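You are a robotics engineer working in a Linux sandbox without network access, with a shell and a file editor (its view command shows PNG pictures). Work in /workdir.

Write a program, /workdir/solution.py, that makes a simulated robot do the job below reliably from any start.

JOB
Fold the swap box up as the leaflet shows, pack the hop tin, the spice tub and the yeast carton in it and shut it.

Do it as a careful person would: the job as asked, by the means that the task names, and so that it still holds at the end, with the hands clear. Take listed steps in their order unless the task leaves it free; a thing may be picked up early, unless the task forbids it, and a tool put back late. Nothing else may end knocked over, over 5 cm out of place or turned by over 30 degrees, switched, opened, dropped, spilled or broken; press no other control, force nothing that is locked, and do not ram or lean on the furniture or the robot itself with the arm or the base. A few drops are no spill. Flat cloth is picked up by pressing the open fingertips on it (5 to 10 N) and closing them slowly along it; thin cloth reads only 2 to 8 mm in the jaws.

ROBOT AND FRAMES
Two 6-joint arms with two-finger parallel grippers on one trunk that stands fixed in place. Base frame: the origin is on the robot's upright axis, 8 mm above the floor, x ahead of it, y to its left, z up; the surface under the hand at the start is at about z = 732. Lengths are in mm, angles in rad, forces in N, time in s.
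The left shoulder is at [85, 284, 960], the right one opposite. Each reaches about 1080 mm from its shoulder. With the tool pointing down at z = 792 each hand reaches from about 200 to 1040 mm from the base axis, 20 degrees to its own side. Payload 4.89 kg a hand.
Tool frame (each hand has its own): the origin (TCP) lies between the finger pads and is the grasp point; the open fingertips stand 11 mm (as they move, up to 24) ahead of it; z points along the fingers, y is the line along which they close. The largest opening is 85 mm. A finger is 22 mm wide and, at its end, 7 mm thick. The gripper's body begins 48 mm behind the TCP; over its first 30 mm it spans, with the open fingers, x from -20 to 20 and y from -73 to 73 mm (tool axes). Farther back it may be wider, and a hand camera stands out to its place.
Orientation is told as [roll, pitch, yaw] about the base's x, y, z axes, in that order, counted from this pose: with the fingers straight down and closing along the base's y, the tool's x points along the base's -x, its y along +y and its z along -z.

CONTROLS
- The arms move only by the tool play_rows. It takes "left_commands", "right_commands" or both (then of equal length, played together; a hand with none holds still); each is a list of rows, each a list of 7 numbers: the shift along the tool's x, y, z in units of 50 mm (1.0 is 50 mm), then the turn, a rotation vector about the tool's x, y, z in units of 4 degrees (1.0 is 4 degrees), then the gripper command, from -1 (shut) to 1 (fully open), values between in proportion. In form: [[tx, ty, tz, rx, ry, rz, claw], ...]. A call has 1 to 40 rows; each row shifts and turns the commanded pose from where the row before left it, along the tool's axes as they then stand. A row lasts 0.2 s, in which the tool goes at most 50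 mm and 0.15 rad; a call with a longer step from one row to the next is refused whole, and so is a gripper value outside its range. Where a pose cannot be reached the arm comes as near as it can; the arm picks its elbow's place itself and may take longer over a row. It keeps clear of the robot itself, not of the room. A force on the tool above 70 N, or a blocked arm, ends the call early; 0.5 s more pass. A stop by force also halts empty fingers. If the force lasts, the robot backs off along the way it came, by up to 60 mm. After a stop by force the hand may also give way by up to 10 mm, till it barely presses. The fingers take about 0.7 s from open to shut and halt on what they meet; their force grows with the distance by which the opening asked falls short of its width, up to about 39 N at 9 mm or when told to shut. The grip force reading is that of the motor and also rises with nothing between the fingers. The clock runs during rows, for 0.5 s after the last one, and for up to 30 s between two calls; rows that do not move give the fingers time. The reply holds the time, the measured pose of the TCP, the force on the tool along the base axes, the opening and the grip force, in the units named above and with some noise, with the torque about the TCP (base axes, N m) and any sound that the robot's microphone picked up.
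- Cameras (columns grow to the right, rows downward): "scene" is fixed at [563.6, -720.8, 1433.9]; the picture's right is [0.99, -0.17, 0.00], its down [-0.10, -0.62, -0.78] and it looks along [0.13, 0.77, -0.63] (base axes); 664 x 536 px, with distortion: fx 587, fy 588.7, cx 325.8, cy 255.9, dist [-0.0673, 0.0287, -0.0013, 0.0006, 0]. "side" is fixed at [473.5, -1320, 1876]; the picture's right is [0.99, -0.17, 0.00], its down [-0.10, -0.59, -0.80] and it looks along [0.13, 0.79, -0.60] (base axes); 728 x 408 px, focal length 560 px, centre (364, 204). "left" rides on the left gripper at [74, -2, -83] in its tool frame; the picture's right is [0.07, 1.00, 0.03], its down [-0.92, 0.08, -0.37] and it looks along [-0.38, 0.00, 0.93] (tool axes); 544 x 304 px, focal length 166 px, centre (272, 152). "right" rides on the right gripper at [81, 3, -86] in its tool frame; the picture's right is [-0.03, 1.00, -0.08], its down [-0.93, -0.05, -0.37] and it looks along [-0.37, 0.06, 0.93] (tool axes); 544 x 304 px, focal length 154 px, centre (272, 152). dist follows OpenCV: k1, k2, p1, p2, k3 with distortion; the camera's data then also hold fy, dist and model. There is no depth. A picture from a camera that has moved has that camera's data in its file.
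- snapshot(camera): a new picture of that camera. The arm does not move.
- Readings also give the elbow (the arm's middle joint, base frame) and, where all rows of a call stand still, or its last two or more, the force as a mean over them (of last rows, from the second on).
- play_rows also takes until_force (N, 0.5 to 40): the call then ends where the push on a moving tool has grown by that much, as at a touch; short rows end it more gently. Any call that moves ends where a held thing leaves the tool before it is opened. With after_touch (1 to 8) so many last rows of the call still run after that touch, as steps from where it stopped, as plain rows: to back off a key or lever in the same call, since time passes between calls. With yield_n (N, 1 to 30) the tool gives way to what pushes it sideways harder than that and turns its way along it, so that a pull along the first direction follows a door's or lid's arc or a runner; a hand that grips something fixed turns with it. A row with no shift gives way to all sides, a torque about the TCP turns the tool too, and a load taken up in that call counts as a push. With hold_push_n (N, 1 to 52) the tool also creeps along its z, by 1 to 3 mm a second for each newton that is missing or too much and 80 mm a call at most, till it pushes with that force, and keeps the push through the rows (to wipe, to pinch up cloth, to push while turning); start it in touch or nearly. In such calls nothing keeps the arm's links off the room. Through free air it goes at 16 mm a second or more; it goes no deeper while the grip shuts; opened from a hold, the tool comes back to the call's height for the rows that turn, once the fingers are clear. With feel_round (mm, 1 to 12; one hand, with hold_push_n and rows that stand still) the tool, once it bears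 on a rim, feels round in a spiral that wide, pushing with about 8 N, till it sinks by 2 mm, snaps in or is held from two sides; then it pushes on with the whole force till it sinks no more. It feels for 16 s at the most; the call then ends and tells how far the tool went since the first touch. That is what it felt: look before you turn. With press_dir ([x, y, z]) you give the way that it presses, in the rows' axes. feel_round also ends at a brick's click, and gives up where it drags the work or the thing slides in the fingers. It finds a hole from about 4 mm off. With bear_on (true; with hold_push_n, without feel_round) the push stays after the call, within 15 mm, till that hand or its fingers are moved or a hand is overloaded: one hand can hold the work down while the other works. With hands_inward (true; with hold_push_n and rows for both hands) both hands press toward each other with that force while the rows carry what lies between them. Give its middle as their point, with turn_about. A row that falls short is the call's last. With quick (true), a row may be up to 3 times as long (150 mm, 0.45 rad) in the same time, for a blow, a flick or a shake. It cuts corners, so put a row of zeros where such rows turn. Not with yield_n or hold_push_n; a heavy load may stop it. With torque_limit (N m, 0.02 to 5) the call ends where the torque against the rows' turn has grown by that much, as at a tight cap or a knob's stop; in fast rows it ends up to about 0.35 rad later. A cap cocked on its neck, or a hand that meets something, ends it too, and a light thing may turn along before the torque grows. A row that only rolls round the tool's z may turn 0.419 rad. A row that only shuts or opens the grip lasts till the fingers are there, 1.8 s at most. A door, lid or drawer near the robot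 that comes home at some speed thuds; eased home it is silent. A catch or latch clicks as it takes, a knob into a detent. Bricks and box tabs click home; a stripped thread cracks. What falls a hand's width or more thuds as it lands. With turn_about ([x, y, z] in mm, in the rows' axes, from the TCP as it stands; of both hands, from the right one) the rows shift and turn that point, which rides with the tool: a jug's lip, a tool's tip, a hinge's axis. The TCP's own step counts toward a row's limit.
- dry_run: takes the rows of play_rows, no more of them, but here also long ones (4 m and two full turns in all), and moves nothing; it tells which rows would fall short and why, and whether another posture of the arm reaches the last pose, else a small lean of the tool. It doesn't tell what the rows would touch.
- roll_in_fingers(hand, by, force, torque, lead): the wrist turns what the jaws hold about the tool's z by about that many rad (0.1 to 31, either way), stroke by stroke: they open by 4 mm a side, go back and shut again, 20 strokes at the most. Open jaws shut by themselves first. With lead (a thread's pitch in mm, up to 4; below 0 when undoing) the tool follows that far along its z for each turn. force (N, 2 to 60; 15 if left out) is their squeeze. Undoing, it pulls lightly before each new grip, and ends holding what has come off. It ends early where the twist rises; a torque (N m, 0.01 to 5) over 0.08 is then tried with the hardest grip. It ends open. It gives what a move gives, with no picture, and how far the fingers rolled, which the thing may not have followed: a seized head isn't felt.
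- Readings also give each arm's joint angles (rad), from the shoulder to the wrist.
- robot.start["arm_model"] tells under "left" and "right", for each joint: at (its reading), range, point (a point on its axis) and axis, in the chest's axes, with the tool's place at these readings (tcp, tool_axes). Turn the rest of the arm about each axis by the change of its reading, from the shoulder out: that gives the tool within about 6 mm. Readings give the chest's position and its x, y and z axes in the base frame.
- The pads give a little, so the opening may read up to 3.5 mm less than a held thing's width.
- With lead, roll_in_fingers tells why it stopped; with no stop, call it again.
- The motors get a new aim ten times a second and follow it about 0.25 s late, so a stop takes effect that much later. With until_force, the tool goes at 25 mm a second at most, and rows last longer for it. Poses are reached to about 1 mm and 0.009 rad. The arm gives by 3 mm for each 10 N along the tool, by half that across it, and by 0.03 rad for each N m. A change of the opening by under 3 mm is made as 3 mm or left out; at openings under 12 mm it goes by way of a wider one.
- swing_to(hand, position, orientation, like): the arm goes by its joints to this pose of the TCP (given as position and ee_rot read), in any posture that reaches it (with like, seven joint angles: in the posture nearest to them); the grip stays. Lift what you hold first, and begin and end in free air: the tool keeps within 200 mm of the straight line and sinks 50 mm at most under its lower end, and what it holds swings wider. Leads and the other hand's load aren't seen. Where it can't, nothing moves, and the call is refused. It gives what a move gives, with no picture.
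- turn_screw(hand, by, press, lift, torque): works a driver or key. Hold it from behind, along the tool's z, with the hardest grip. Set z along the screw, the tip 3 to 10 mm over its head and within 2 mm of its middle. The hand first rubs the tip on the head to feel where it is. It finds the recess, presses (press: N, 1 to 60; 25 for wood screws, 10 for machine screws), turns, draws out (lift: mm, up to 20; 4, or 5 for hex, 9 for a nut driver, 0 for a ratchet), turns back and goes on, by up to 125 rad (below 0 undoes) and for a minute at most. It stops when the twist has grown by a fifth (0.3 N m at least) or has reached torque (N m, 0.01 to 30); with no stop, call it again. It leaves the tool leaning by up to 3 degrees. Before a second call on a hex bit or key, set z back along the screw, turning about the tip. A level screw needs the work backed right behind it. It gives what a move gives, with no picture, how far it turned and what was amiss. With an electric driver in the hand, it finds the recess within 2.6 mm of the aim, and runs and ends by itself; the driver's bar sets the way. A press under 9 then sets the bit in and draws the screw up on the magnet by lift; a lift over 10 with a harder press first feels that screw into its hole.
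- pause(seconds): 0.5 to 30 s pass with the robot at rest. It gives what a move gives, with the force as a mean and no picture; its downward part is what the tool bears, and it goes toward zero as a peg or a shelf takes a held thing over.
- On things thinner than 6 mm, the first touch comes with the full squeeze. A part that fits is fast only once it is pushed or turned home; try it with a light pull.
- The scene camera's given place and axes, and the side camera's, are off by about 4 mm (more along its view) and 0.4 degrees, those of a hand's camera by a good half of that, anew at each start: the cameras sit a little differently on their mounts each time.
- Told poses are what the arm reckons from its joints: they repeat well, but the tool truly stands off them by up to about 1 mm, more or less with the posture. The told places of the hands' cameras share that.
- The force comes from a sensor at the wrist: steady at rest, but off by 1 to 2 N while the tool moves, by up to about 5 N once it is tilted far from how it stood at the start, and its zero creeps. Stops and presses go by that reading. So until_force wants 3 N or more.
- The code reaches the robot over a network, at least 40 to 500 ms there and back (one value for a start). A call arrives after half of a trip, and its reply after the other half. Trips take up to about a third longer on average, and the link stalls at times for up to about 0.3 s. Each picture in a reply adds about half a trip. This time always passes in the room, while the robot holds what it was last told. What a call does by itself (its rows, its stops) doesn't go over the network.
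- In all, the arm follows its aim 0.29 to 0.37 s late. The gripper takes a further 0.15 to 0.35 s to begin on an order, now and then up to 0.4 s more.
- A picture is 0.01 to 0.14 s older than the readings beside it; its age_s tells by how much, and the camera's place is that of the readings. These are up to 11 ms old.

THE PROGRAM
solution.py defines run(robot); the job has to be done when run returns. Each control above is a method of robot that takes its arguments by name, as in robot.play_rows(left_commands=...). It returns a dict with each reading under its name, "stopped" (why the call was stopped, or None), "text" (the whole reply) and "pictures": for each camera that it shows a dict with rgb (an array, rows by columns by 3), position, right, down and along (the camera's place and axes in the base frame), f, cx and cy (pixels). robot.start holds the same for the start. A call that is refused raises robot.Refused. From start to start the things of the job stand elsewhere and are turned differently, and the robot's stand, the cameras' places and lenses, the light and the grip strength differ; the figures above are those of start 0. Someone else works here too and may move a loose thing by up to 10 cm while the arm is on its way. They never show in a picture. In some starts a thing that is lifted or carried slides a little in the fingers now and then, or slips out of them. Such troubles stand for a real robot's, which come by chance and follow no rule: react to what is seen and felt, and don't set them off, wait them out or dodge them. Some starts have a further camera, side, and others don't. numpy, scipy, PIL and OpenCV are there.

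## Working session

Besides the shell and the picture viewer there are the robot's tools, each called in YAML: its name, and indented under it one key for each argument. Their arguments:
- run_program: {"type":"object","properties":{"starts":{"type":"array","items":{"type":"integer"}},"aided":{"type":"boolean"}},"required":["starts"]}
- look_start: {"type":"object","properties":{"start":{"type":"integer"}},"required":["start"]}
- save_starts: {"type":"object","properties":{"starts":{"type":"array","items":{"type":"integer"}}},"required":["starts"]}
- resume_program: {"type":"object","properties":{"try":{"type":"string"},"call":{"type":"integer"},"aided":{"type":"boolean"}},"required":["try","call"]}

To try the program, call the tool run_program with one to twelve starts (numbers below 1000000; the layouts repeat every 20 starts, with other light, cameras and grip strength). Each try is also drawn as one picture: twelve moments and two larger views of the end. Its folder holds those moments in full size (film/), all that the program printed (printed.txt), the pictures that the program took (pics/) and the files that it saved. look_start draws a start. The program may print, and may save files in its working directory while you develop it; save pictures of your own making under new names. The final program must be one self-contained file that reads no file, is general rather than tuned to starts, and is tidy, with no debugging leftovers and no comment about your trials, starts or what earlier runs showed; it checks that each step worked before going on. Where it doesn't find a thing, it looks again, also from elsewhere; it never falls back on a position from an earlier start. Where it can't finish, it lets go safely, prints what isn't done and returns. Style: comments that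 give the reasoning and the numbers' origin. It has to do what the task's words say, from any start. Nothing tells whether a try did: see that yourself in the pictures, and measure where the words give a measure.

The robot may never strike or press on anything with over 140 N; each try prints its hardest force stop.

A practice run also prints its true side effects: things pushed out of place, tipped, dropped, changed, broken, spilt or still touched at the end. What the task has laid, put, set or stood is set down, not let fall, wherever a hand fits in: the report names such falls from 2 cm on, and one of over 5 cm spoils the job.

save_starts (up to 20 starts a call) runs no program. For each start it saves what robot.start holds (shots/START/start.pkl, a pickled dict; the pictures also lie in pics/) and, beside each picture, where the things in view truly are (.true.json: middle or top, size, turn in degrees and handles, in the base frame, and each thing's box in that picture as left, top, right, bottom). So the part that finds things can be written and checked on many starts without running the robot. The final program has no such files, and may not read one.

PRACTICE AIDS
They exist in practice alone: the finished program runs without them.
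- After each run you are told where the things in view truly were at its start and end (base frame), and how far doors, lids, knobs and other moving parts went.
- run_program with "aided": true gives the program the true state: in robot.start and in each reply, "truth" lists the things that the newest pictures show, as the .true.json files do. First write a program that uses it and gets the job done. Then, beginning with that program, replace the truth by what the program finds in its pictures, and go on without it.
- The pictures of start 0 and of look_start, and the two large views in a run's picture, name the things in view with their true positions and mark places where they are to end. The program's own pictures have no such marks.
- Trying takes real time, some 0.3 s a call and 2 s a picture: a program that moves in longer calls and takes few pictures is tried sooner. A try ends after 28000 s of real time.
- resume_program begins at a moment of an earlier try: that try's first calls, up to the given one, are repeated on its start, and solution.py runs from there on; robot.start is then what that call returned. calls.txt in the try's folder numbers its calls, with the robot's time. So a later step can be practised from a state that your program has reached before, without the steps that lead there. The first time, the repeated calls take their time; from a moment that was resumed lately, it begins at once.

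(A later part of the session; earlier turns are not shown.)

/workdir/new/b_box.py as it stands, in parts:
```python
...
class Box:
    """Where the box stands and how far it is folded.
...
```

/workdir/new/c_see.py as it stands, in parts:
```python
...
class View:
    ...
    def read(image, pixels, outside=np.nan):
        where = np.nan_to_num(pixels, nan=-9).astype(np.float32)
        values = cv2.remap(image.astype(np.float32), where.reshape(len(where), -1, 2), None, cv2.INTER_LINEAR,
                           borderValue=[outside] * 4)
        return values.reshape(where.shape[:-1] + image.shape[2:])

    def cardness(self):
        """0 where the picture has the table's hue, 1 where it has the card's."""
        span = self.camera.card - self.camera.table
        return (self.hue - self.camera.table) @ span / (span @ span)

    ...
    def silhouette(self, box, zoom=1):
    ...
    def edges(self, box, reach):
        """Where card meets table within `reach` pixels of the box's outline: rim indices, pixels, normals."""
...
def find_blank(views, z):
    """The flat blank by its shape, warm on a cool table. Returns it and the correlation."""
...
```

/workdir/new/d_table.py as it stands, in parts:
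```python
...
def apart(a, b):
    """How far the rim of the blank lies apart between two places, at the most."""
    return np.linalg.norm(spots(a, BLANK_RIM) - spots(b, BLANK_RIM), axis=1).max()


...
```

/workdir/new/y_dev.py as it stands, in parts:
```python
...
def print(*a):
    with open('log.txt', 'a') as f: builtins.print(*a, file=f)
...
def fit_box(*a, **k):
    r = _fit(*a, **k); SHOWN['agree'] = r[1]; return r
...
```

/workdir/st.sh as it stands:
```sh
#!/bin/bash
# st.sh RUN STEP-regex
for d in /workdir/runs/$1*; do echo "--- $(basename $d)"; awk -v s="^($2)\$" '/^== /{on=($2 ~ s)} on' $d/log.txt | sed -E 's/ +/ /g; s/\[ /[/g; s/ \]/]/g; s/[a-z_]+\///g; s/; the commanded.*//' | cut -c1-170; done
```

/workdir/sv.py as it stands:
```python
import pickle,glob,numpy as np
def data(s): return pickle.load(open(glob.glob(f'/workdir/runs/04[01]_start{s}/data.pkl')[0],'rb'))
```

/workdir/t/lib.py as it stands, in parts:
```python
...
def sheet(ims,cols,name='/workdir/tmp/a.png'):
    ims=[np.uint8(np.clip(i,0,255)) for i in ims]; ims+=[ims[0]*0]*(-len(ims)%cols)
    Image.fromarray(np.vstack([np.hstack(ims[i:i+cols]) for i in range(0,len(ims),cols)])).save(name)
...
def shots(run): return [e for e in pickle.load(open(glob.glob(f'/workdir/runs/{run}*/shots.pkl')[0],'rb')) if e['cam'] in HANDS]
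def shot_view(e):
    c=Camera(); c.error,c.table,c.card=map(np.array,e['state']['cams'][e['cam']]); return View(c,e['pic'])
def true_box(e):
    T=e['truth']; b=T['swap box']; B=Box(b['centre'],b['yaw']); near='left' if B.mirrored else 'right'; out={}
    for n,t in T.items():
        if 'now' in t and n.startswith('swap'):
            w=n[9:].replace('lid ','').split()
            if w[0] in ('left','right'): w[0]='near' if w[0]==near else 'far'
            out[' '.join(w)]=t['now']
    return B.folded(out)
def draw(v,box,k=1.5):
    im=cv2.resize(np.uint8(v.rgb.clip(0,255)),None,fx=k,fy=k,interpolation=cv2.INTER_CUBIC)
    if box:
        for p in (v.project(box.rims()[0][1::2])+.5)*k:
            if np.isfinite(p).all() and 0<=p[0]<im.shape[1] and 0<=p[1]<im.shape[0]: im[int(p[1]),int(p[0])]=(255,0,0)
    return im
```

```bash
cd /workdir; cat new/d_table.py; cat new/y_dev.py; cat t/lib.py
```

```text
ITEMS = ("hop tin", "spice tub", "yeast carton")
ITEM_HEIGHT = 22.0  # all three, give or take a tenth
BOTTLE = 235.0  # height of the tallest things to expect on the table

# An item on the table: middle, direction of its long side (degrees; None for a round one), width.
Item = namedtuple("Item", "xy yaw width")


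def item_radius(name, item):
    """Of the circle round an item; the carton is 1.6 times as long as it is wide."""
    return item.width / 2 * (np.hypot(1, 1.6) if name == "yeast carton" else 1)


def disc(radius):
    n = int(radius / CELL)
    shape = np.float32(np.hypot(*np.mgrid[-n:n + 1, -n:n + 1]) * CELL <= radius)
    return shape / shape.sum()


def covered(box):
    """The cells of the top view that lie under the box."""
    mask = np.zeros(GRID.shape[:2], np.uint8)
    cells = (box.rims()[0][:, :2] - GRID[0, 0])[:, ::-1] / CELL
    for name in PANELS:
        cv2.fillConvexPoly(mask, cv2.convexHull(np.int32(cells[RIM_OWNER == name] * 8)), 1, shift=3)
    return mask > 0


def clearance(mask):
    """For each cell the distance to the mask in mm, below zero inside it."""
    return (ndimage.distance_transform_edt(~mask) - ndimage.distance_transform_edt(mask)) * CELL


def lookup(field, xy):
    cell = np.clip(np.rint((xy - GRID[0, 0]) / CELL).astype(int), 0, np.array(field.shape) - 1)
    return field[cell[..., 0], cell[..., 1]]


def item_outline(x, z):
    """Corner points of a round item (x, y, width) or of the carton (x, y, width, length, yaw)."""
    if len(x) == 3:
        foot = cs(np.arange(0, 360, 10)).T * x[2] / 2
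    else:
        foot = np.array([cs(x[4]) * x[3] * i + cs(x[4] + 90) * x[2] * j for i in (-0.5, 0.5) for j in (-0.5, 0.5)])
    return np.concatenate([level(x[:2] + foot, z + h) for h in (0, ITEM_HEIGHT)])


def fit_item(view, bare, name, xy, z):
    """Fit the item's shape to the patch that hides the table at xy. Returns it and the share of the rim that fits."""
    middle, rays = view.project(vec(*xy, z + ITEM_HEIGHT / 2)), cs(np.arange(0, 360, 5)).T
    steps = np.arange(0, 120, 0.5)
    free = view.read(bare, middle + rays[:, None] * steps[:, None], 0) > 0.5
    rim = (middle + rays * (steps[free.argmax(1)] - 2)[:, None])[free.any(1)]  # blur widens the patch by 2 pixels
    if len(rim) < 20 or free[:, :4].any():
        return None, 0.0
    size = vec(42.5, 67) if name == "yeast carton" else vec(50)

    def misses(x):
        hull = cv2.convexHull(np.float32(np.nan_to_num(view.project(item_outline(x, z)))))
        return np.array([cv2.pointPolygonTest(hull, (float(u), float(v)), True) for u, v in rim])

    starts = [np.r_[xy, size, yaw] for yaw in (200, 245, 290, 335)] if len(size) == 2 else [np.r_[xy, size]]
    best = None
    for start in starts:
        fit = optimize.least_squares(lambda d: np.r_[misses(start + d - 10), (d - 10)[2:2 + len(size)] / 3],
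                                     np.full(len(start), 10.0), loss="cauchy", f_scale=1.5, diff_step=0.01, max_nfev=30)
        if best is None or fit.cost < best[0]:
            best = fit.cost, start + fit.x - 10
    x = best[1]
    if (abs(x[2:2 + len(size)] / size - 1) > 0.22).any():
        return None, 0.0
    return Item(x[:2], x[4] if len(x) > 3 else None, x[2]), (abs(misses(x)) < 1.5).sum() / len(rays)


class Table:
    """The top view of the table, put together from views from above."""

    def __init__(self, views, box):
        self.z = box.centre[2] - HALF_CARD
        bare = [v.bare() for v in views]

        def seen_through(height):
            return np.any([v.read(m, v.project(level(GRID, self.z + height)), 0) > 0.5 for v, m in zip(views, bare)], 0)

        blank = clearance(covered(box)) < 20
        labels, _ = ndimage.label(ndimage.binary_opening(seen_through(0), iterations=2) | blank)
        free = (labels == lookup(labels, box.centre[:2])) & ~blank
        top = np.zeros(free.shape, np.uint8)
        cv2.fillConvexPoly(top, cv2.convexHull(np.int32(np.argwhere(free)[:, ::-1])), 1)
        self.edge = clearance(top == 0)
        # Something stands where no line of sight to bare table passes close above the top.
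        solid = (self.edge > 15) & ~seen_through(12) & ~blank
        self.items = {}
        for name in ITEMS:
            seen = [s for v in views for s in self.sightings(v, name, self.edge > 0)]
            groups = [[(other, weight) for other, weight in seen if np.linalg.norm(other.xy - item.xy) < 15] for item, _ in seen]
            if groups:
                self.items[name] = max(max(groups, key=lambda g: sum(w for _, w in g)), key=lambda s: s[1])[0]
                solid &= np.linalg.norm(GRID - self.items[name].xy, axis=-1) > 58
        self.tall = clearance(ndimage.binary_opening(solid, np.ones((3, 3))))

    def arm_room(self, h, tcp, R):
        """The forearm's distance from what stands on the table, all of it taken to be as tall as a bottle."""
        forearm = posture(h, tcp, R).forearm
        aside, above = lookup(self.tall, forearm[..., :2]), forearm[..., 2] - self.z - BOTTLE
        return np.where(above > 0, np.hypot(aside.clip(0), above), aside).min(-1) - FOREARM

    def sightings(self, view, name, region):
        """What has the item's colour and shape within a region of the top view, each with how well it fits."""
        bare, seen = view.bare(), []
        colour = view.read(view.shows(name), view.project(level(GRID, self.z + 16)), 0) * region
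        hidden = view.read(bare, view.project(level(GRID, self.z + ITEM_HEIGHT / 2)), 0) < 0.5
        score = cv2.filter2D(colour, -1, disc(30)) * (clearance(~hidden) > 14)
        for _ in range(4):
            if score.max() > 0.03:
                xy = GRID[np.unravel_index(score.argmax(), score.shape)]
                seen.append(fit_item(view, bare, name, xy, self.z))
                score *= np.linalg.norm(GRID - xy, axis=-1) > 65
        return [(item, share) for item, share in seen if share > 0.5]


def spread_over(x0, x1, y0, y1):
    """Points at most 25 mm apart all over a rectangle."""
    return np.array([(x, y) for x in np.linspace(x0, x1, int((x1 - x0) / 25) + 2)
                     for y in np.linspace(y0, y1, int((y1 - y0) / 25) + 2)])


# The room that folding takes, in the box's frame. Fingertips come down on the table up to 30 mm outside
# the edges that they lift; higher up the hand is 40 mm wider, and leaning wrists stand out at both ends.
BLANK_RIM = np.concatenate([points[::8, :2] for points, _ in RIMS.values()])
LOW_ROOM = np.concatenate([spread_over(-170, 170, -150, 275), spread_over(-85, 85, -225, 365)])
HIGH_ROOM = np.concatenate([spread_over(-180, 180, -150, 290), spread_over(-100, 100, -380, 490)])
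# The outermost poses of the front and of the rear hand: fingertips and lean.
OUTERMOST = ([((160, 17, 0), 0), ((-160, 17, 0), 0), ((0, -210, 0), 0), ((0, -185, 20), -30), ((0, -160, 62), -45),
              ((0, -15, 0), -38), ((0, 222, 0), -38)],
             [((140, 120, 18), 0), ((-140, 120, 18), 0), ((143, 245, 0), 0), ((0, 350, 0), 0), ((0, 345, 10), 32),
              ((0, 15, 0), 38), ((0, 55, 0), 38)])
MIDDLE = vec(0, 70, 0)  # of the blank


def between(a, b, t):
    """The blank a share t of the way from a to b, turning about its middle."""
    yaw = a.yaw + t * wrap(b.yaw - a.yaw)
    return Box(a.to_base(MIDDLE) * (1 - t) + b.to_base(MIDDLE) * t - yawed(yaw) @ MIDDLE, yaw)


def spots(box, points):
    return box.to_base(level(points, 0))[:, :2]


def apart(a, b):
    """How far the rim of the blank lies apart between two places, at the most."""
    return np.linalg.norm(spots(a, BLANK_RIM) - spots(b, BLANK_RIM), axis=1).max()


def choose_place(table, box):
    """Where the blank is best folded, the items in its way, and the points that sliding and folding it take."""
    centres = GRID[60:150:2, 120:260:2].reshape(-1, 2)  # 400 to 850 mm ahead, 350 mm to either side
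    across = 0 if box.mirrored else 180
    radii = {name: item_radius(name, item) for name, item in table.items.items()}

    def costs(centres, yaw):
        def at(points):
            return centres[:, None] + spots(Box((0, 0, 0), yaw), np.array(points, float))

        def short(have, want):
            return np.maximum(want - have.min(1), 0)

        # Wrists that roll a quarter turn either way allow 30 degrees from lying straight across.
        askew = abs(wrap(yaw - across))
        cost = 0.1 * askew ** 2 + 10 * max(askew - 24, 0) ** 2
        cost = cost + short(lookup(table.tall, at(HIGH_ROOM)), 25) ** 2
        cost += short(lookup(table.edge, at([(86, -191), (86, 333)])), 35) ** 2
        cost += 0.1 * short(lookup(table.edge, at([(170, -138), (170, 280)])), 25) ** 2
        for h, poses in zip(box.hands, OUTERMOST):
            for way in (Box((0, 0, 0), yaw).at(*pose) for pose in poses):
                tcp = level(centres, table.z) + way.p
                stretch = posture(h, tcp, way.R).stretch
                cost += 0.1 * (stretch - stretch.clip(260, 740)) ** 2 + 3 * np.maximum(stretch - 780, 0) ** 2
                cost += 0.5 * np.maximum(15 - table.arm_room(h, tcp, way.R), 0) ** 2
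        for name, item in table.items.items():
            gap = np.linalg.norm(at(LOW_ROOM) - item.xy, axis=-1) - radii[name]
            cost += np.minimum(0.2 * short(gap, 50) ** 2, 400)
        return cost

    options = [(costs(box.centre[None, :2], box.yaw)[0] - 60, box)]  # not worth sliding it for less
    for yaw in across + np.arange(-30, 31, 3):
        cost = costs(centres, yaw) + 0.2 * np.linalg.norm(centres - box.centre[:2], axis=1)
        options += [(cost[i], Box((*centres[i], box.centre[2]), yaw)) for i in np.argsort(cost)[:40]]

    def sweep(goal):
        return np.concatenate([spots(between(box, goal, t), BLANK_RIM) for t in np.linspace(0, 1, 13)])

    def in_the_way(goal):
        def gap(points, name):
            return np.linalg.norm(points - table.items[name].xy, axis=1).min() - radii[name]

        return [name for name in table.items if gap(spots(goal, LOW_ROOM), name) < 10
                or gap(sweep(goal), name) < min(10, gap(spots(box, BLANK_RIM), name) - 2)]

    def total(option):
        cost, goal = option
        scrape = min(10, lookup(table.tall, spots(box, BLANK_RIM)).min()) - lookup(table.tall, sweep(goal)).min()
        return cost + 300 * len(in_the_way(goal)) + 200 * max(scrape, 0)

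    goal = min(options, key=total)[1]
    return goal, in_the_way(goal), np.concatenate([sweep(goal), spots(goal, LOW_ROOM)])


# ======================================================== DEV ONLY
import builtins, sys, pickle, traceback, time
np.set_printoptions(precision=1, suppress=True, linewidth=200)
def print(*a):
    with open('log.txt', 'a') as f: builtins.print(*a, file=f)
TRUTH = {}; SHOWN = {}; JOB = []; SHOTS = []
class Spy:
    def __init__(s, robot): s.r = robot; s.start = robot.start; s.Refused = robot.Refused; s.n = 0; s.note(robot.start)
    def note(s, rep):
        tr = rep.get('truth') or []
        if isinstance(tr, dict): tr = tr.get('things', [])
        for t in tr: TRUTH[t['name']] = t
    def __getattr__(s, name):
        def f(**kw):
            rep = getattr(s.r, name)(**kw); s.note(rep); s.n += 1
            if name == 'snapshot':
                SHOTS.append(dict(n=s.n, cam=kw['camera'], pic=rep['pictures'][kw['camera']], truth=dict(TRUTH), where=where(), state=state()))
            if name in ('play_rows', 'pause'):
                for l in rep['text'].split('\n'):
                    if l and not l.startswith(('left_', 'right_', 'chest', 'time')) and 'mean' not in l and 'joints allow' not in l and 'as much as was asked' not in l and 'so far' not in l: print('   >>', l[:150])
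                JOB[0].rig.last = rep
                log([k[:-9] for k in kw if k.endswith('_commands')] or s.hands); s.hands = [k[:-9] for k in kw if k.endswith('_commands')] or s.hands
            return rep
        return f
Spy.hands = []
def where():
    f = sys._getframe(); out = []
    while f:
        if f.f_code.co_filename == where.__code__.co_filename and f.f_code.co_name not in ('where', 'log', 'f', 'play', 'both', 'go', 'run', 'wait', 'views', 'wrapped', '<listcomp>', 'dev_inspect'): out.append(f.f_code.co_name)
        f = f.f_back
    return '/'.join(out[::-1])
def state():
    j = JOB[0]
    return dict(box=j.box and (j.box.centre.tolist(), float(j.box.yaw), {k: float(v) for k, v in j.box.angles.items()}),
                cams={h: [None if x is None else np.asarray(x, float).tolist() for x in (c.error, c.table, c.card)] for h, c in j.cameras.items()},
                items=j.table and {n: (np.asarray(i.xy).tolist(), None if i.yaw is None else float(i.yaw), float(i.width)) for n, i in j.table.items.items()}, packed=dict(j.packed))
def true_angles():
    j = JOB[0]; b = TRUTH.get('swap box'); out = {}
    near = 'left' if j.box.mirrored else 'right'
    for n, t in TRUTH.items():
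        if 'now' in t and n.startswith('swap'):
            w = n[9:].replace('lid ', '').split()
            if w[0] in ('left', 'right'): w[0] = 'near' if w[0] == near else 'far'
            out[' '.join(w)] = t['now']
    return out
def box_err():
    j = JOB[0]; b = TRUTH.get('swap box')
    return np.r_[j.box.from_base(vec(*b['centre'])), wrap(b['yaw'] - j.box.yaw)] if b else np.zeros(4)
short_ = lambda n: ''.join(w[0] for w in n.split()) + ('g' if 'wing' in n else '')
def log(hands):
    j = JOB[0]; out = []
    if j.box:
        for h in hands:
            w = j.rig.opening(h)
            out += ['FK'[j.box.hands.index(h)], j.tip(h), j.force(h)] + (['w%.1f/%.0f' % (w, j.rig.last[h + '_grip_force'])] if w > 1 else [])
        for n, a in sorted(true_angles().items()):
            if abs(a - SHOWN.get(n, 0)) >= 1.5: SHOWN[n] = a; out.append('%s=%.0f' % (short_(n), a))
        e = box_err()
        if np.abs(e[:3]).max() > 1.9 or abs(e[3]) > 0.9: out.append('BOX %s' % e)
    print('#%d %.0fs' % (j.rig.robot.n, j.rig.last['time_s']), where(), *out)
_inspect, _fit = Job.inspect, fit_box
def fit_box(*a, **k):
    r = _fit(*a, **k); SHOWN['agree'] = r[1]; return r
def dev_inspect(self, names, **k):
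    try: return _inspect(self, names, **k)
    finally:
        T = true_angles()
        print('  SEEN', SHOWN.get('agree'), box_err(), *['%s %.0f/%.0f' % (short_(n), a, T.get(n, -1)) for n, a in self.box.angles.items() if n in names or (T and abs(a - T.get(n, a)) > 4)])
Job.inspect = dev_inspect
_steps, _init, _run = Job.steps, Job.__init__, run
def init(self, robot): JOB.append(self); _init(self, robot)
FIRST, LAST, STATES = 0, 99, None
def steps(self):
    def wrap_(i, text, step):
        def wrapped():
            print('== %d %s #%d t=%.0f' % (i, text, self.rig.robot.n, self.rig.last['time_s']))
            with open('states.txt', 'a') as f: f.write(repr((i, self.rig.robot.n, state())) + '\n')
            if self.table: pickle.dump((self.table.z, self.table.edge > 0, self.table.tall < 0), open('table.pkl', 'wb'))
            try: step()
            except Setback as e: print('!! SETBACK', e); raise
        return text, wrapped
    if STATES:
        STATE, TABLE = STATES[min(STATES, key=lambda t: abs(t - self.rig.last['time_s']))]
        import zlib, base64
        self.box = Box(*STATE['box']); self.packed = STATE['packed']
        for h, c in self.cameras.items(): c.error, c.table, c.card = map(np.array, STATE['cams'][h])
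        self.table = Table.__new__(Table); z, top, tall = pickle.loads(zlib.decompress(base64.b64decode(TABLE)))
        self.table.z, self.table.edge, self.table.tall = z, clearance(~top), clearance(tall)
        self.table.items = {n: Item(vec(*i[0]), *i[1:]) for n, i in STATE['items'].items()}
    return [wrap_(i, *s) for i, s in enumerate(_steps(self))][FIRST:LAST]
Job.steps, Job.__init__ = steps, init
def run(robot):
    t0 = time.time()
    try: _run(Spy(robot))
    except Exception: print('!! CRASH', traceback.format_exc())
    j = JOB[0]
    if TRUTH and j.box:
        j.rig.robot.snapshot(camera='scene'); b = TRUTH['swap box']; B = Box(b['centre'], b['yaw'])
        print('END t=%.0f real=%.0f' % (j.rig.last['time_s'], time.time() - t0), *['%s=%.0f' % (short_(n), a) for n, a in sorted(true_angles().items())],
              *['%s %s t%s' % (n[:3], B.from_base(vec(*TRUTH[n]['centre'])).round(), TRUTH[n]['tilt']) for n in ITEMS if n in TRUTH])
    else: print('END t=%.0f real=%.0f' % (j.rig.last['time_s'], time.time() - t0))
    pickle.dump(SHOTS, open('shots.pkl', 'wb'))
import sys,glob,time,pickle
sys.path.insert(0,'/workdir')
import numpy as np
np.set_printoptions(precision=1,suppress=True,linewidth=200)
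for f in sorted(glob.glob('/workdir/new/[a-x]_*.py')): exec(compile(open(f).read(),f,'exec'))
import sv
from PIL import Image
def views_of(s):
    cams={h:Camera() for h in HANDS}; out=[]
    for e in sv.data(s):
        if e['cam'] in cams:
            v=View(cams[e['cam']],e['pic']); v.tag=e['tag']; v.hand=e['cam']; v.truth=e['truth']; v.last=e['last']; out.append(v)
    return out,cams
def err(box,T):
    b=T['swap box']; return np.r_[box.centre-b['centre'],(box.yaw-b['yaw']+180)%360-180]
def sheet(ims,cols,name='/workdir/tmp/a.png'):
    ims=[np.uint8(np.clip(i,0,255)) for i in ims]; ims+=[ims[0]*0]*(-len(ims)%cols)
    Image.fromarray(np.vstack([np.hstack(ims[i:i+cols]) for i in range(0,len(ims),cols)])).save(name)
def cal(s):
    V,cams=views_of(s); c,y,cs_=pickle.load(open('/workdir/t/cal.pkl','rb'))[s]
    for h,(e,t,k) in cs_.items(): cams[h].error,cams[h].table,cams[h].card=e,t,k
    return V,Box(c,y)
def shots(run): return [e for e in pickle.load(open(glob.glob(f'/workdir/runs/{run}*/shots.pkl')[0],'rb')) if e['cam'] in HANDS]
def shot_view(e):
    c=Camera(); c.error,c.table,c.card=map(np.array,e['state']['cams'][e['cam']]); return View(c,e['pic'])
def true_box(e):
    T=e['truth']; b=T['swap box']; B=Box(b['centre'],b['yaw']); near='left' if B.mirrored else 'right'; out={}
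    for n,t in T.items():
        if 'now' in t and n.startswith('swap'):
            w=n[9:].replace('lid ','').split()
            if w[0] in ('left','right'): w[0]='near' if w[0]==near else 'far'
            out[' '.join(w)]=t['now']
    return B.folded(out)
def draw(v,box,k=1.5):
    im=cv2.resize(np.uint8(v.rgb.clip(0,255)),None,fx=k,fy=k,interpolation=cv2.INTER_CUBIC)
    if box:
        for p in (v.project(box.rims()[0][1::2])+.5)*k:
            if np.isfinite(p).all() and 0<=p[0]<im.shape[1] and 0<=p[1]<im.shape[0]: im[int(p[1]),int(p[0])]=(255,0,0)
    return im
```

```bash
cd /workdir; for r in 048_start74 048_start77 048_start80; do ./st.sh $r 1 | grep -vE "press K|hold K|look_d" | head -32; done
```

```text
--- 048_start74
== 1 make room round the blank #7 t=7
#8 14s travel F [39.7 -60.1 109.7] [0.1 0.3 -0.4] BOX [-1.9 1.7 -4.9 0.1]
#9 16s travel F [40.3 -58.9 108.4] [-0.1 0.4 0.] BOX [-1.9 1.7 -4.9 0.1]
#10 20s travel K [40.7 249.8 272.9] [0.2 -0.3 0.1] BOX [-1.9 1.7 -4.9 0.1]
#11 22s travel K [40.4 250.6 108.3] [0.2 0.1 0.5] BOX [-1.9 1.7 -4.9 0.1]
#14 25s touch_blank F [39.5 -59. 18.2] [-0.3 0.8 0.3] K [40.8 250.4 17.9] [0.8 -0.1 0.2] BOX [-1.7 0.8 -4.9 0.3]
#15 28s touch_blank F [40.1 -60. -4.1] [0.3 -0.3 0.4] BOX [-1.7 0.8 -4.9 0.3]
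#16 30s touch_blank K [39.8 249.8 -4.4] [-0.3 -0.2 1.2] BOX [-1.7 0.8 -4.9 0.3]
#17 31s touch_blank F [40.1 -60. -4.3] [3.3 -0.3 10.8] K [39.8 249.8 -4.6] [2.7 1.4 12.9] BOX [-1.7 0.8 -4.9 0.3]
#18 34s let_go F [40.3 -59.7 19.4] [0.2 -0.7 -1.] K [40.4 249.1 19.7] [-0.6 -0.1 -0.2]
#19 40s touch_blank F [40.3 -59.7 17.4] [0.8 -0.6 -0.6] K [40.2 249. 17.9] [-0.2 0.2 0.3]
#20 42s touch_blank F [39.9 -60.1 1.7] [-1.4 0.1 0.7]
#21 45s touch_blank K [40.1 249. 1.6] [-0.2 -0.2 0.6]
#22 46s touch_blank F [39.8 -60.1 1.5] [2.1 0.3 10.9] K [40.1 249.1 1.3] [2.6 1.7 11.8]
#23 51s slide_blank F [155.6 13.7 1.6] [-4.8 -3.6 10.5] K [196.8 321.1 1.6] [-5.6 -3.2 12.1] BOX [99.7 68.1 1.2 -5.7]
#24 53s travel F [40.3 -60.3 108.] [-0.7 -0.2 0.1] BOX [-24.9 -14.9 1.2 2.]
#25 54s travel F [40.3 -60.3 108.2] [-0.5 -0.3 0.1] BOX [-24.9 -14.9 1.2 2.]
#26 56s travel K [39.3 250.5 108.4] [-0.5 0.3 -0.2] BOX [-24.5 -13.6 1.2 2.]
#27 57s travel K [39.3 250.5 108.3] [-0.3 0.1 -0.6] BOX [-24.5 -13.6 1.2 2.]
#30 60s travel F [40.5 -59.7 108.2] [0. 0.4 0.3] BOX [-1.3 2.2 1.2 0.1]
#31 61s travel F [40.5 -59.7 108.2] [0.1 0.2 0.2] BOX [-1.3 2.2 1.2 0.1]
#32 63s travel K [40.4 249.9 108.] [0.4 -0.5 -0.6] BOX [-1.3 2.2 1.2 0.1]
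#33 64s travel K [40.3 250.1 108.] [0.3 -0.4 -0.5] BOX [-1.3 2.2 1.2 0.1]
#36 67s touch_blank F [40.4 -59. 18.3] [-0. 0.3 0.8] K [41.2 250.5 17.8] [-0. -0.4 -0.5] BOX [-1.8 2.4 1.2 0.]
#37 69s touch_blank F [40.3 -60.6 1.7] [-0.9 -0.4 1.] BOX [-1.8 2.4 1.2 0.]
#38 71s touch_blank K [40.5 250.2 1.5] [-0.4 -0.1 1.1] BOX [-1.8 2.4 1.2 0.]
#39 72s touch_blank F [40.4 -60.5 1.5] [2.6 0. 11.6] K [40.6 250.2 1.2] [1.7 2.8 14.3] BOX [-1.8 2.4 1.2 0.]
#40 74s slide_blank F [58. -47.7 1.7] [-4.2 -3.7 9.] K [68.7 261.8 1.5] [-5.3 -2.9 12.4] BOX [14.2 13.2 1.3 -2.]
#41 76s travel F [40.1 -59.7 108.6] [-0.3 -0.5 -1.] BOX [-8.9 -2.3 1.3 0.]
#42 77s travel F [40. -59.8 108.4] [-0.6 -0.5 -0.9] BOX [-8.9 -2.3 1.3 0.]
#43 79s travel K [39.6 249.1 108.7] [-0.1 -0. 0.1] BOX [-8. -1.8 1.3 0.]
--- 048_start77
== 1 make room round the blank #7 t=7
#8 12s travel F [41. -59.4 108.4] [-0.3 0.5 -0.2] BOX [2.3 0.1 -4. 0.3]
#9 13s travel F [40.8 -59.7 108.4] [-0.6 0.3 -0.2] BOX [2.3 0.1 -4. 0.3]
#10 17s travel K [40.6 249. 107.7] [0.4 0.4 0.2] BOX [2.3 0.1 -4. 0.3]
#11 18s travel K [40.6 249.5 107.7] [0.3 0.6 0.] BOX [2.3 0.1 -4. 0.3]
#14 20s touch_blank F [40.9 -60. 18.] [-0.2 1. 0.4] K [40.8 249.8 17.7] [-0.4 0.1 0.4] BOX [0.8 0.6 -4. 0.4]
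#15 23s touch_blank F [39.8 -60. -3.2] [0.4 -0.2 0.1] BOX [0.8 0.6 -4. 0.4]
#16 25s touch_blank K [40.5 249.8 -3.1] [0.4 0.1 0.5] BOX [0.8 0.6 -4. 0.4]
#17 26s touch_blank F [39.9 -60. -3.5] [3.4 -2.5 16.1] K [40.5 249.8 -3.4] [3.8 0.6 14.8] BOX [0.8 0.6 -4. 0.4]
#18 27s let_go F [39.9 -59.9 19.7] [0.1 -0.5 -0.5] K [40.5 249.8 19.6] [0.8 -0.2 -1.]
#19 34s touch_blank F [40. -60.2 17.6] [0. -0.7 -0.6] K [39.3 249.8 17.7] [0.4 0.1 -0.4]
#20 36s touch_blank F [40.1 -60.1 1.7] [-0.4 0.4 1.3]
#21 38s touch_blank K [40.1 249.7 1.9] [-0.3 -0.3 1.2]
#22 39s touch_blank F [40.2 -60.1 1.3] [2.2 -2. 16.9] K [40.2 249.6 1.6] [3.4 0.6 15.3]
#23 44s slide_blank F [-76.7 -95.5 1.5] [8.6 -0.7 19.1] K [5.1 204.4 1.6] [3.7 5.3 14.6] BOX [-76.8 -24.5 1. -10.6]
#24 45s travel F [40.2 -59.4 108.8] [-0. 0.2 -0.3] BOX [22. 9. 1. 5.]
#25 46s travel F [40.2 -59.4 108.7] [-0.1 0.4 -0.3] BOX [22. 9. 1. 5.]
#26 48s travel K [39.9 250.3 108.6] [0.2 0.4 -0.2] BOX [22. 9. 1. 5.]
#27 50s travel K [39.9 250.3 108.4] [-0.2 0.5 -0.3] BOX [22. 9. 1. 5.]
#30 52s travel F [39.9 -59.4 108.6] [-0.2 -0.1 -0.3] BOX [22. 9. 1. 5.]
#31 53s travel F [39.9 -59.4 108.6] [-0.1 -0. -0.3] BOX [22. 9. 1. 5.]
#32 54s travel K [39.9 250.3 108.4] [0.3 0.3 -0.3] BOX [22. 9. 1. 5.]
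#33 55s travel K [39.9 250.3 108.4] [0.1 0.6 -0.3] BOX [22. 9. 1. 5.]
#36 58s travel F [39.9 -59.4 108.6] [0.1 0.1 -0.4] BOX [22. 9. 1. 5.]
#37 59s travel F [39.9 -59.4 108.6] [-0.1 0.1 -0.3] BOX [22. 9. 1. 5.]
#38 60s travel K [39.9 250.3 108.4] [0.2 0.4 -0.3] BOX [22. 9. 1. 5.]
#39 61s travel K [39.9 250.3 108.4] [-0. 0.3 -0.5] BOX [22. 9. 1. 5.]
#42 63s travel F [39.9 -59.4 108.6] [0. -0.1 -0.3] BOX [22. 9. 1. 5.]
#43 64s travel F [39.9 -59.4 108.6] [-0.1 -0.1 -0.3] BOX [22. 9. 1. 5.]
#44 66s travel K [39.9 250.3 108.4] [0.2 0.5 -0.1] BOX [22. 9. 1. 5.]
#45 67s travel K [39.9 250.3 108.4] [-0.1 0.5 -0.2] BOX [22. 9. 1. 5.]
--- 048_start80
== 1 make room round the blank #7 t=7
#8 13s travel F [40.9 -59.7 107.6] [-0.3 -1.2 0.8] BOX [1.1 -0.2 -5.2 -0.2]
#9 14s travel F [40.7 -59.8 107.5] [-0.5 -1.3 0.5] BOX [1.1 -0.2 -5.2 -0.2]
#10 18s travel K [40. 249.4 272.2] [0. 0. 0.4] BOX [1.1 -0.2 -5.2 -0.2]
#11 21s travel K [39.2 249.6 107.6] [0.3 0.2 0.7] BOX [1.1 -0.2 -5.2 -0.2]
#14 24s touch_blank F [40.7 -60.6 17.6] [0. -0.1 0.3] K [39.5 249.7 17.4] [-0.1 -0.1 0.3] BOX [-0.3 0.5 -5.2 -0.1]
#15 26s touch_blank F [39.7 -60. -4.3] [-0.5 0.2 0.3] BOX [-0.3 0.5 -5.2 -0.1]
#16 29s touch_blank K [39.5 249.6 -4.4] [-0.1 0.2 0.8] BOX [-0.3 0.5 -5.2 -0.1]
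#17 30s touch_blank F [39.8 -60. -4.5] [1. -3. 12.9] K [39.5 249.6 -4.6] [2.7 -1.3 10.9] BOX [-0.3 0.5 -5.2 -0.1]
#18 32s let_go F [39.9 -60. 19.6] [0.5 -0.3 -1.] K [39.7 249.5 19.4] [-0.3 -0.4 -1.]
#19 42s travel F [-50.5 -353. 293.9] [-0. 0.1 -0.3]
#20 43s travel F [-50.7 -352.6 293.8] [0.1 0.1 -0.4]
#21 46s travel K [205.6 356.9 108.8] [-0.8 -1.3 0.3] w85.1/0
#22 48s travel K [205.8 356.4 46.] [0. -0.9 0.5] w85.1/0
#23 50s hover K [205.8 356.4 46.2] [0.1 0.2 0.] w85.1/0
#25 52s hover K [205.8 356.4 46.2] [-0.2 0.4 -0.1] w85.1/0
#27 54s pick K [207.7 358.8 32.8] [-0.5 0. -0.8] w63.3/0
#28 56s pick K [207.8 358.4 10.8] [-0.5 0.8 -0.2] w63.3/0
#29 57s pick K [207.8 358.5 8.6] [-0.1 1. -1.] w42.4/0
#30 58s pick K [207.8 358.5 8.3] [-0.1 1.1 -0.7] w40.5/3
#31 60s pick K [207.7 358.6 9.3] [0.1 0.9 -1.] w40.5/9
#32 62s pick K [207.9 358.4 39.4] [-0.5 0.4 -1.5] w40.5/9
#33 65s travel K [64.2 419.8 109.1] [0.5 0.8 -0.9] w40.5/9
#34 67s travel K [64. 419.5 38.8] [0.2 0.4 -0.8] w40.5/9
#35 70s set_down K [63.9 419.9 8.5] [-0.3 1.5 0.3] w40.5/9
#36 71s set_down K [63.9 419.9 9.8] [-0.6 1.2 0.1] w48.8/0
#37 73s let_go K [63.8 420. 79.6] [-0.6 0.2 -0.4] w48.8/0
#38 76s travel F [40.9 -60.7 108.] [-0.9 -0.6 0.1]
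#39 77s travel F [40.5 -60.6 108.2] [-0.8 -1.1 0.1]
#40 80s travel K [40.6 249.5 108.] [-0.4 1.2 -0.2]
#41 82s travel K [40.6 249.6 108.1] [-0.3 1.2 -0.5]
```

```bash
cd /workdir; cat > t/t8.py <<'EOF'
exec(open('t/lib.py').read())
ims=[]
for r in ('048_start74','048_start77','048_start80','048_start70','048_start66','048_start87'):
    S=[e for e in shots(r) if 'over_blank' in e['where']]
    print(r,len(S))
    last=None
    for a,b in list(zip(S[::2],S[1::2]))[:7]:
        V=[shot_view(a),shot_view(b)]; T=true_box(b); G=Box(*a['state']['box'])
        fb,c=find_blank(V,G.centre[2])
        f1,f2,f3=fit_box(V,G),fit_box(V,fb),fit_box(V,Box((*T.centre[:2],G.centre[2]),T.yaw))
        print(' ',a['n'],'guess off %.0f'%apart(G,T),'fit %d %.0f'%(f1[1],apart(f1[0],T)),'| find off %.0f c=%.2f'%(apart(fb,T),c),'fit %d %.0f'%(f2[1],apart(f2[0],T)),'| true %d'%f3[1])
    if r[-2:] in ('74','77','80'): ims+=[draw(v,T,1) for v in V]
sheet(ims,2)
EOF
python3 t/t8.py
```

```text
048_start74 38
  12 guess off 3 fit 545 4 | find off 8 c=0.64 fit 545 4 | true 549
  28 guess off 39 fit 35 31 | find off 6 c=0.54 fit 367 3 | true 359
  34 guess off 3 fit 371 3 | find off 6 c=0.56 fit 380 3 | true 374
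  45 guess off 8 fit 277 4 | find off 4 c=0.54 fit 282 5 | true 276
  51 guess off 8 fit 285 4 | find off 4 c=0.55 fit 277 5 | true 280
  57 guess off 8 fit 279 4 | find off 4 c=0.54 fit 289 5 | true 284
  63 guess off 8 fit 278 4 | find off 4 c=0.54 fit 285 5 | true 274
048_start77 34
  12 guess off 3 fit 611 2 | find off 6 c=0.51 fit 603 2 | true 610
  28 guess off 42 fit 187 10 | find off 7 c=0.53 fit 233 2 | true 235
  34 guess off 42 fit 193 9 | find off 7 c=0.53 fit 235 2 | true 242
  40 guess off 42 fit 188 10 | find off 7 c=0.53 fit 224 2 | true 230
  46 guess off 42 fit 165 10 | find off 7 c=0.53 fit 224 2 | true 228
  53 guess off 42 fit 206 9 | find off 7 c=0.53 fit 241 1 | true 251
  59 guess off 42 fit 176 10 | find off 7 c=0.53 fit 237 2 | true 242
048_start80 42
  12 guess off 2 fit 677 1 | find off 7 c=0.71 fit 660 1 | true 665
  42 guess off 1 fit 393 2 | find off 7 c=0.65 fit 375 1 | true 383
  53 guess off 59 fit 67 40 | find off 6 c=0.62 fit 293 2 | true 295
  59 guess off 59 fit 41 39 | find off 6 c=0.62 fit 301 2 | true 292
  65 guess off 2 fit 344 3 | find off 8 c=0.63 fit 332 2 | true 348
  76 guess off 22 fit 259 5 | find off 3 c=0.63 fit 285 4 | true 279
  82 guess off 22 fit 253 5 | find off 3 c=0.63 fit 281 4 | true 282
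048_start70 16
  18 guess off 2 fit 656 3 | find off 7 c=0.77 fit 654 3 | true 656
  34 guess off 40 fit 205 11 | find off 1 c=0.74 fit 478 4 | true 473
  40 guess off 4 fit 467 4 | find off 1 c=0.75 fit 477 4 | true 473
  51 guess off 20 fit 467 2 | find off 0 c=0.76 fit 470 2 | true 470
  57 guess off 2 fit 467 2 | find off 0 c=0.76 fit 469 2 | true 469
  68 guess off 10 fit 502 3 | find off 6 c=0.74 fit 504 3 | true 503
  79 guess off 8 fit 454 1 | find off 8 c=0.75 fit 455 1 | true 451
048_start66 8
  12 guess off 2 fit 682 3 | find off 7 c=0.58 fit 691 3 | true 687
  28 guess off 23 fit 338 2 | find off 9 c=0.58 fit 724 2 | true 724
  34 guess off 2 fit 686 2 | find off 9 c=0.59 fit 689 2 | true 681
  45 guess off 4 fit 707 4 | find off 3 c=0.60 fit 706 4 | true 702
048_start87 12
  12 guess off 1 fit 500 2 | find off 7 c=0.54 fit 502 2 | true 498
  41 guess off 2 fit 503 2 | find off 7 c=0.54 fit 499 2 | true 498
  52 guess off 49 fit 438 1 | find off 6 c=0.59 fit 556 4 | true 552
  58 guess off 4 fit 591 4 | find off 6 c=0.60 fit 596 4 | true 593
  69 guess off 12 fit 568 2 | find off 7 c=0.61 fit 578 2 | true 576
  80 guess off 8 fit 592 1 | find off 5 c=0.60 fit 594 1 | true 590
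```

View /workdir/tmp/a.png

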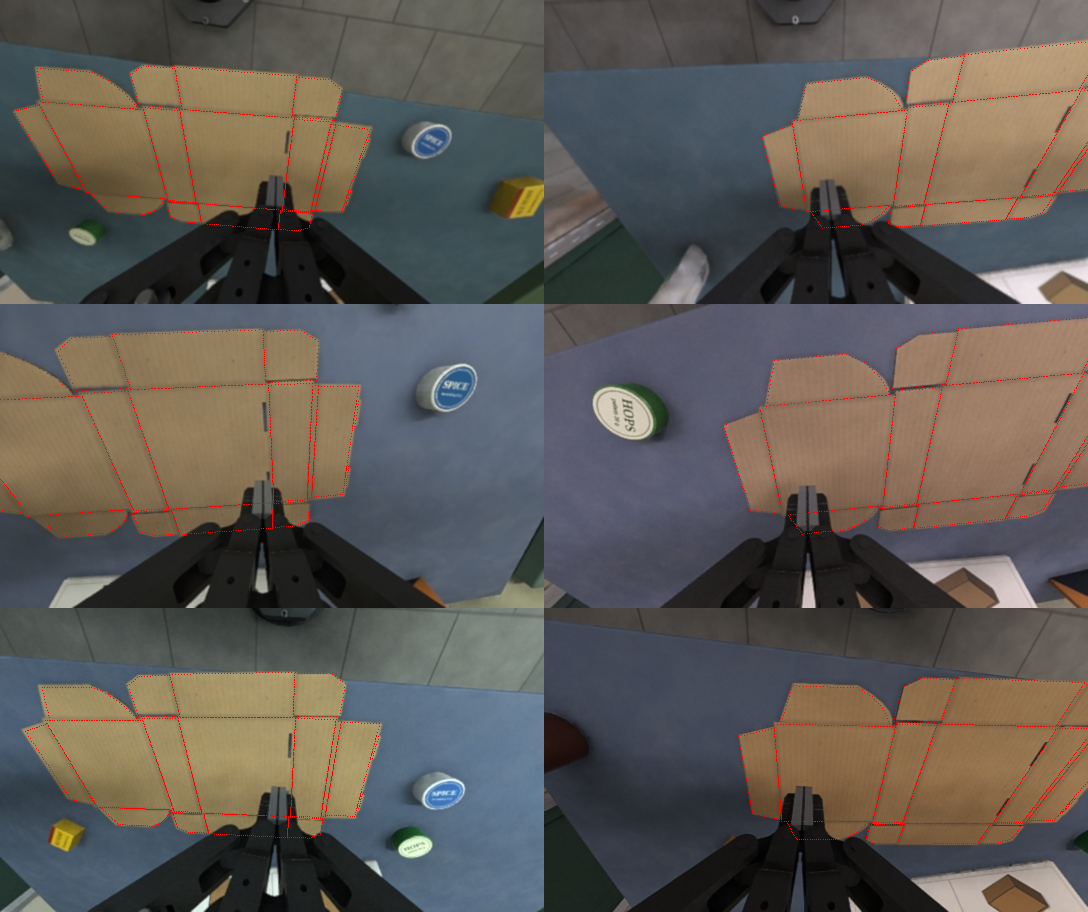

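```bash
cd /workdir; cat > t/t9.py <<'EOF'
exec(open('t/lib.py').read())
ims=[]
for r in ('048_start74','048_start77','048_start80'):
    S=[e for e in shots(r) if 'over_blank' in e['where']]
    for a in (S[0],S[1],S[-2],S[-1]):
        v=shot_view(a); T=true_box(a); m=v.silhouette(T)>0
        c=v.cardness(); inn=ndimage.binary_erosion(m,iterations=4); out=ndimage.binary_dilation(m,iterations=10)&~ndimage.binary_dilation(m,iterations=4)
        idx,px,nm=v.edges(T,2)
        print(r,a['n'],a['cam'],'card',np.percentile(c[inn],[20,50,80]).round(2).tolist(),'table',np.percentile(c[out],[20,50,80]).round(2).tolist(),len(idx), 'rgb',np.median(v.rgb[inn],0),np.median(v.rgb[out],0))
        if a['n']>30:
            im=draw(v,None,1)
            for p in px: im[int(p[1]),int(p[0])]=(255,0,0)
            ims.append(im)
sheet(ims,2)
EOF
python3 t/t9.py
```

```text
048_start74 12 left card [0.98, 1.01, 1.04] table [-0.0, 0.02, 0.06] 275 rgb [138.7 117.1  80.7] [59.4 75.6 80.3]
048_start74 13 right card [0.98, 1.01, 1.03] table [-0.02, 0.01, 0.04] 253 rgb [146.6 121.5  92.2] [67.2 78.6 88.9]
048_start74 138 left card [0.96, 0.99, 1.03] table [-0.0, 0.05, 0.45] 246 rgb [149.2 126.1  87.4] [63.7 80.1 81. ]
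048_start74 139 right card [0.96, 1.0, 1.03] table [-0.05, -0.0, 0.44] 259 rgb [147.5 122.4  92.7] [68.9 82.5 93.8]
048_start77 12 left card [0.99, 1.01, 1.03] table [-0.02, 0.0, 0.2] 216 rgb [135.8 115.2  84.7] [73.  81.3 93.6]
048_start77 13 right card [1.0, 1.01, 1.03] table [-0.01, 0.01, 0.05] 328 rgb [146.2 116.1  94.9] [82.7 83.  99.8]
048_start77 121 left card [0.99, 1.01, 1.03] table [-0.02, 0.01, 0.07] 164 rgb [141.4 120.3  88.4] [ 81.8  90.9 105. ]
048_start77 122 right card [1.0, 1.02, 1.04] table [-0.02, 0.01, 0.04] 334 rgb [144.3 114.7  93.7] [ 84.2  84.9 103.1]
048_start80 12 left card [0.99, 1.01, 1.03] table [-0.0, 0.02, 0.16] 313 rgb [145.6 128.8  89.1] [67.9 83.6 99.6]
048_start80 13 right card [1.0, 1.02, 1.04] table [0.01, 0.03, 0.07] 322 rgb [141.1 107.4  72.9] [67.4 72.4 85.4]
048_start80 169 left card [0.98, 1.0, 1.03] table [0.0, 0.03, 0.37] 210 rgb [158.7 141.5  98.6] [ 74.   90.  100.8]
048_start80 170 right card [0.98, 1.0, 1.03] table [-0.0, 0.03, 0.36] 242 rgb [149.  114.2  78.3] [69.6 74.5 86.4]
```

View /workdir/tmp/a.png

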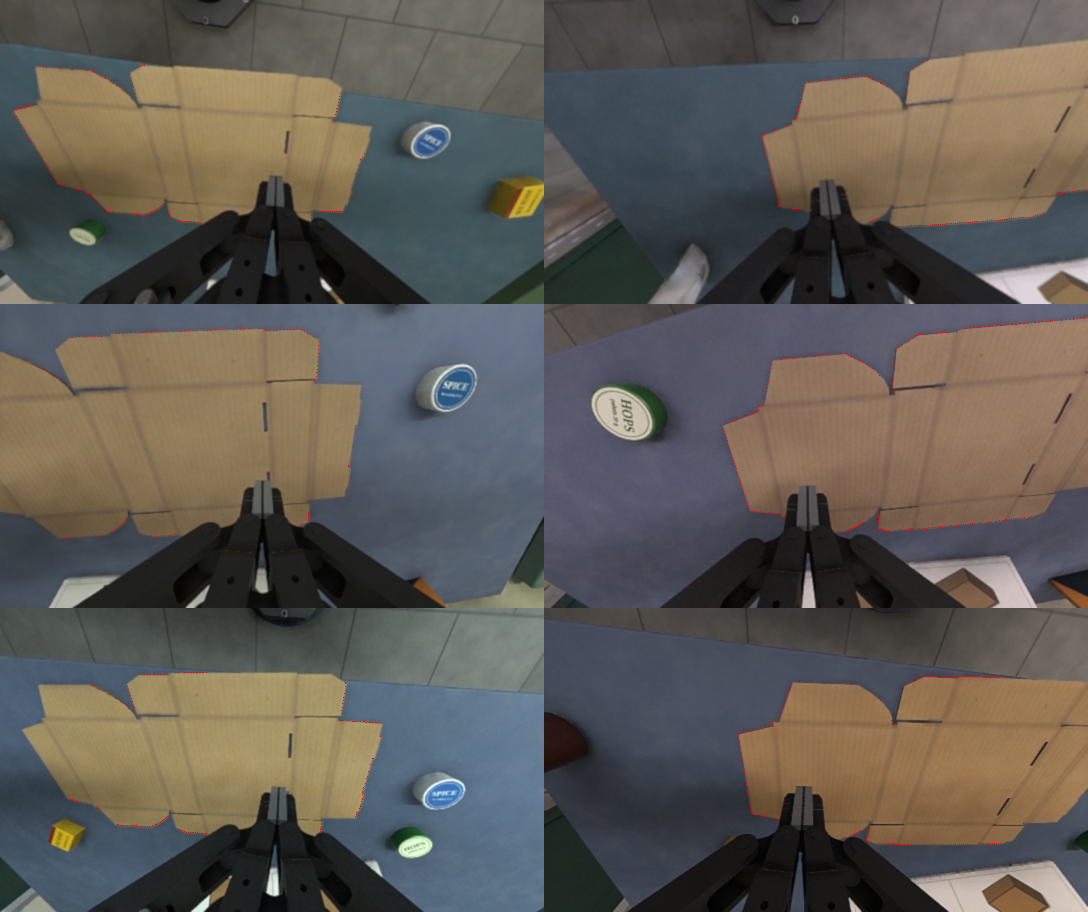

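```bash
cd /workdir; ./st.sh 048_start70 '10|11' | grep -vE "press K|hold K|press F|hold F|look_d" | head -34
```

```text
--- 048_start70
== 10 fold up the flap #224 t=512
#225 515s hold_lid F [0.2 170.6 110.4] [0.6 -0.8 -1.8] K [-0.6 344.9 130.] [0. 0. -0.1]
#231 526s press_on_edge K [-0.3 350.7 5.2] [0.5 0.2 0.8]
#232 530s lift_edge K [-0.1 334.1 27.] [2.6 19.9 9.4] f=38
#233 531s lift_edge K [0.1 350.6 2.1] [-0.3 0. -0.2] f=15
#234 536s flap K [-0. 348.5 27.9] [-0.2 -0.6 -0.3] f=39
 SEEN 298 [0.1 -1.9 1.2 0.1] fw 84/90 f 44/39
== 11 fold up the back wall #237 t=541
#242 558s back_wall K [0.7 159.8 213.6] [0.3 -0.7 0.4] bw=5 l=5 BOX [0.1 -2.9 1.2 0.1]
#243 561s back_wall K [1.1 53.6 221.7] [0.7 -0.4 0.5] BOX [0.1 -2.9 1.2 0.1]
#244 565s back_wall K [1.1 53.7 221.7] [0.7 -0.6 0.5] BOX [0.1 -2.9 1.2 0.1]
#245 569s back_wall K [0.5 326.6 126.2] [1.1 -1.3 0.5] BOX [0.1 -2.9 1.2 0.1]
 SEEN 536 [0.2 -2.4 1.2 0.] nfe 86/90 fw 85/90 f 43/38 bw 7/5
!! SETBACK the back wall stands at 7 degrees
fold up the back wall: the back wall stands at 7 degrees
#249 576s back_off K [-0.3 250.3 238.] [-0.2 0. 0.2] F [0.8 -109.8 237.1] [0.1 -0. -0.1] BOX [0.2 -2.4 1.2 0.]
== 11 fold up the back wall #249 t=576
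#254 592s back_wall K [0.3 202.6 195.1] [0.7 0.2 0.7] bw=28 f=47 BOX [0.2 -2.4 1.2 0.]
#255 596s back_wall K [1. 54. 221.5] [0.5 -0.7 0.6] bw=5 l=7 BOX [0.2 -2.4 1.2 0.]
#256 600s back_wall K [0.9 54.1 221.3] [0.6 -0.5 0.7] BOX [0.2 -2.4 1.2 0.]
#257 604s back_wall K [0.1 327.8 125.9] [0.5 -1.4 0.5] f=38 BOX [0.2 -2.4 1.2 0.]
 SEEN 535 [-0. -2. 1.2 0.1] fw 85/90 f 43/38 bw 9/5 l 3/7
!! SETBACK the back wall stands at 9 degrees
fold up the back wall: the back wall stands at 9 degrees
#261 611s back_off K [0.1 250.5 237.6] [0.1 -0.1 0.] F [0.3 -110.1 238.] [0.2 -0.1 0.3] BOX [-0. -2. 1.2 0.1]
== 11 fold up the back wall #261 t=611
#266 628s back_wall K [0.2 201.5 196.3] [-0.3 0.1 -0.4] bw=27 f=46 BOX [-0. -2. 1.2 0.1]
#267 632s back_wall K [0.9 54.1 221.7] [0.2 -0.4 0.3] bw=5 BOX [-0. -2. 1.2 0.1]
#268 636s back_wall K [0.9 54.1 221.6] [0.3 -0.5 0.2] BOX [-0. -2. 1.2 0.1]
#269 640s back_wall K [-0.1 327.8 126.2] [-0.1 -1. 0.2] f=38 BOX [-0. -2. 1.2 0.1]
 SEEN 532 [0.4 -2.4 1.2 0.1] fw 85/90 f 44/38 bw 9/5 l 3/8
!! SETBACK the back wall stands at 9 degrees
fold up the back wall: the back wall stands at 9 degrees
```

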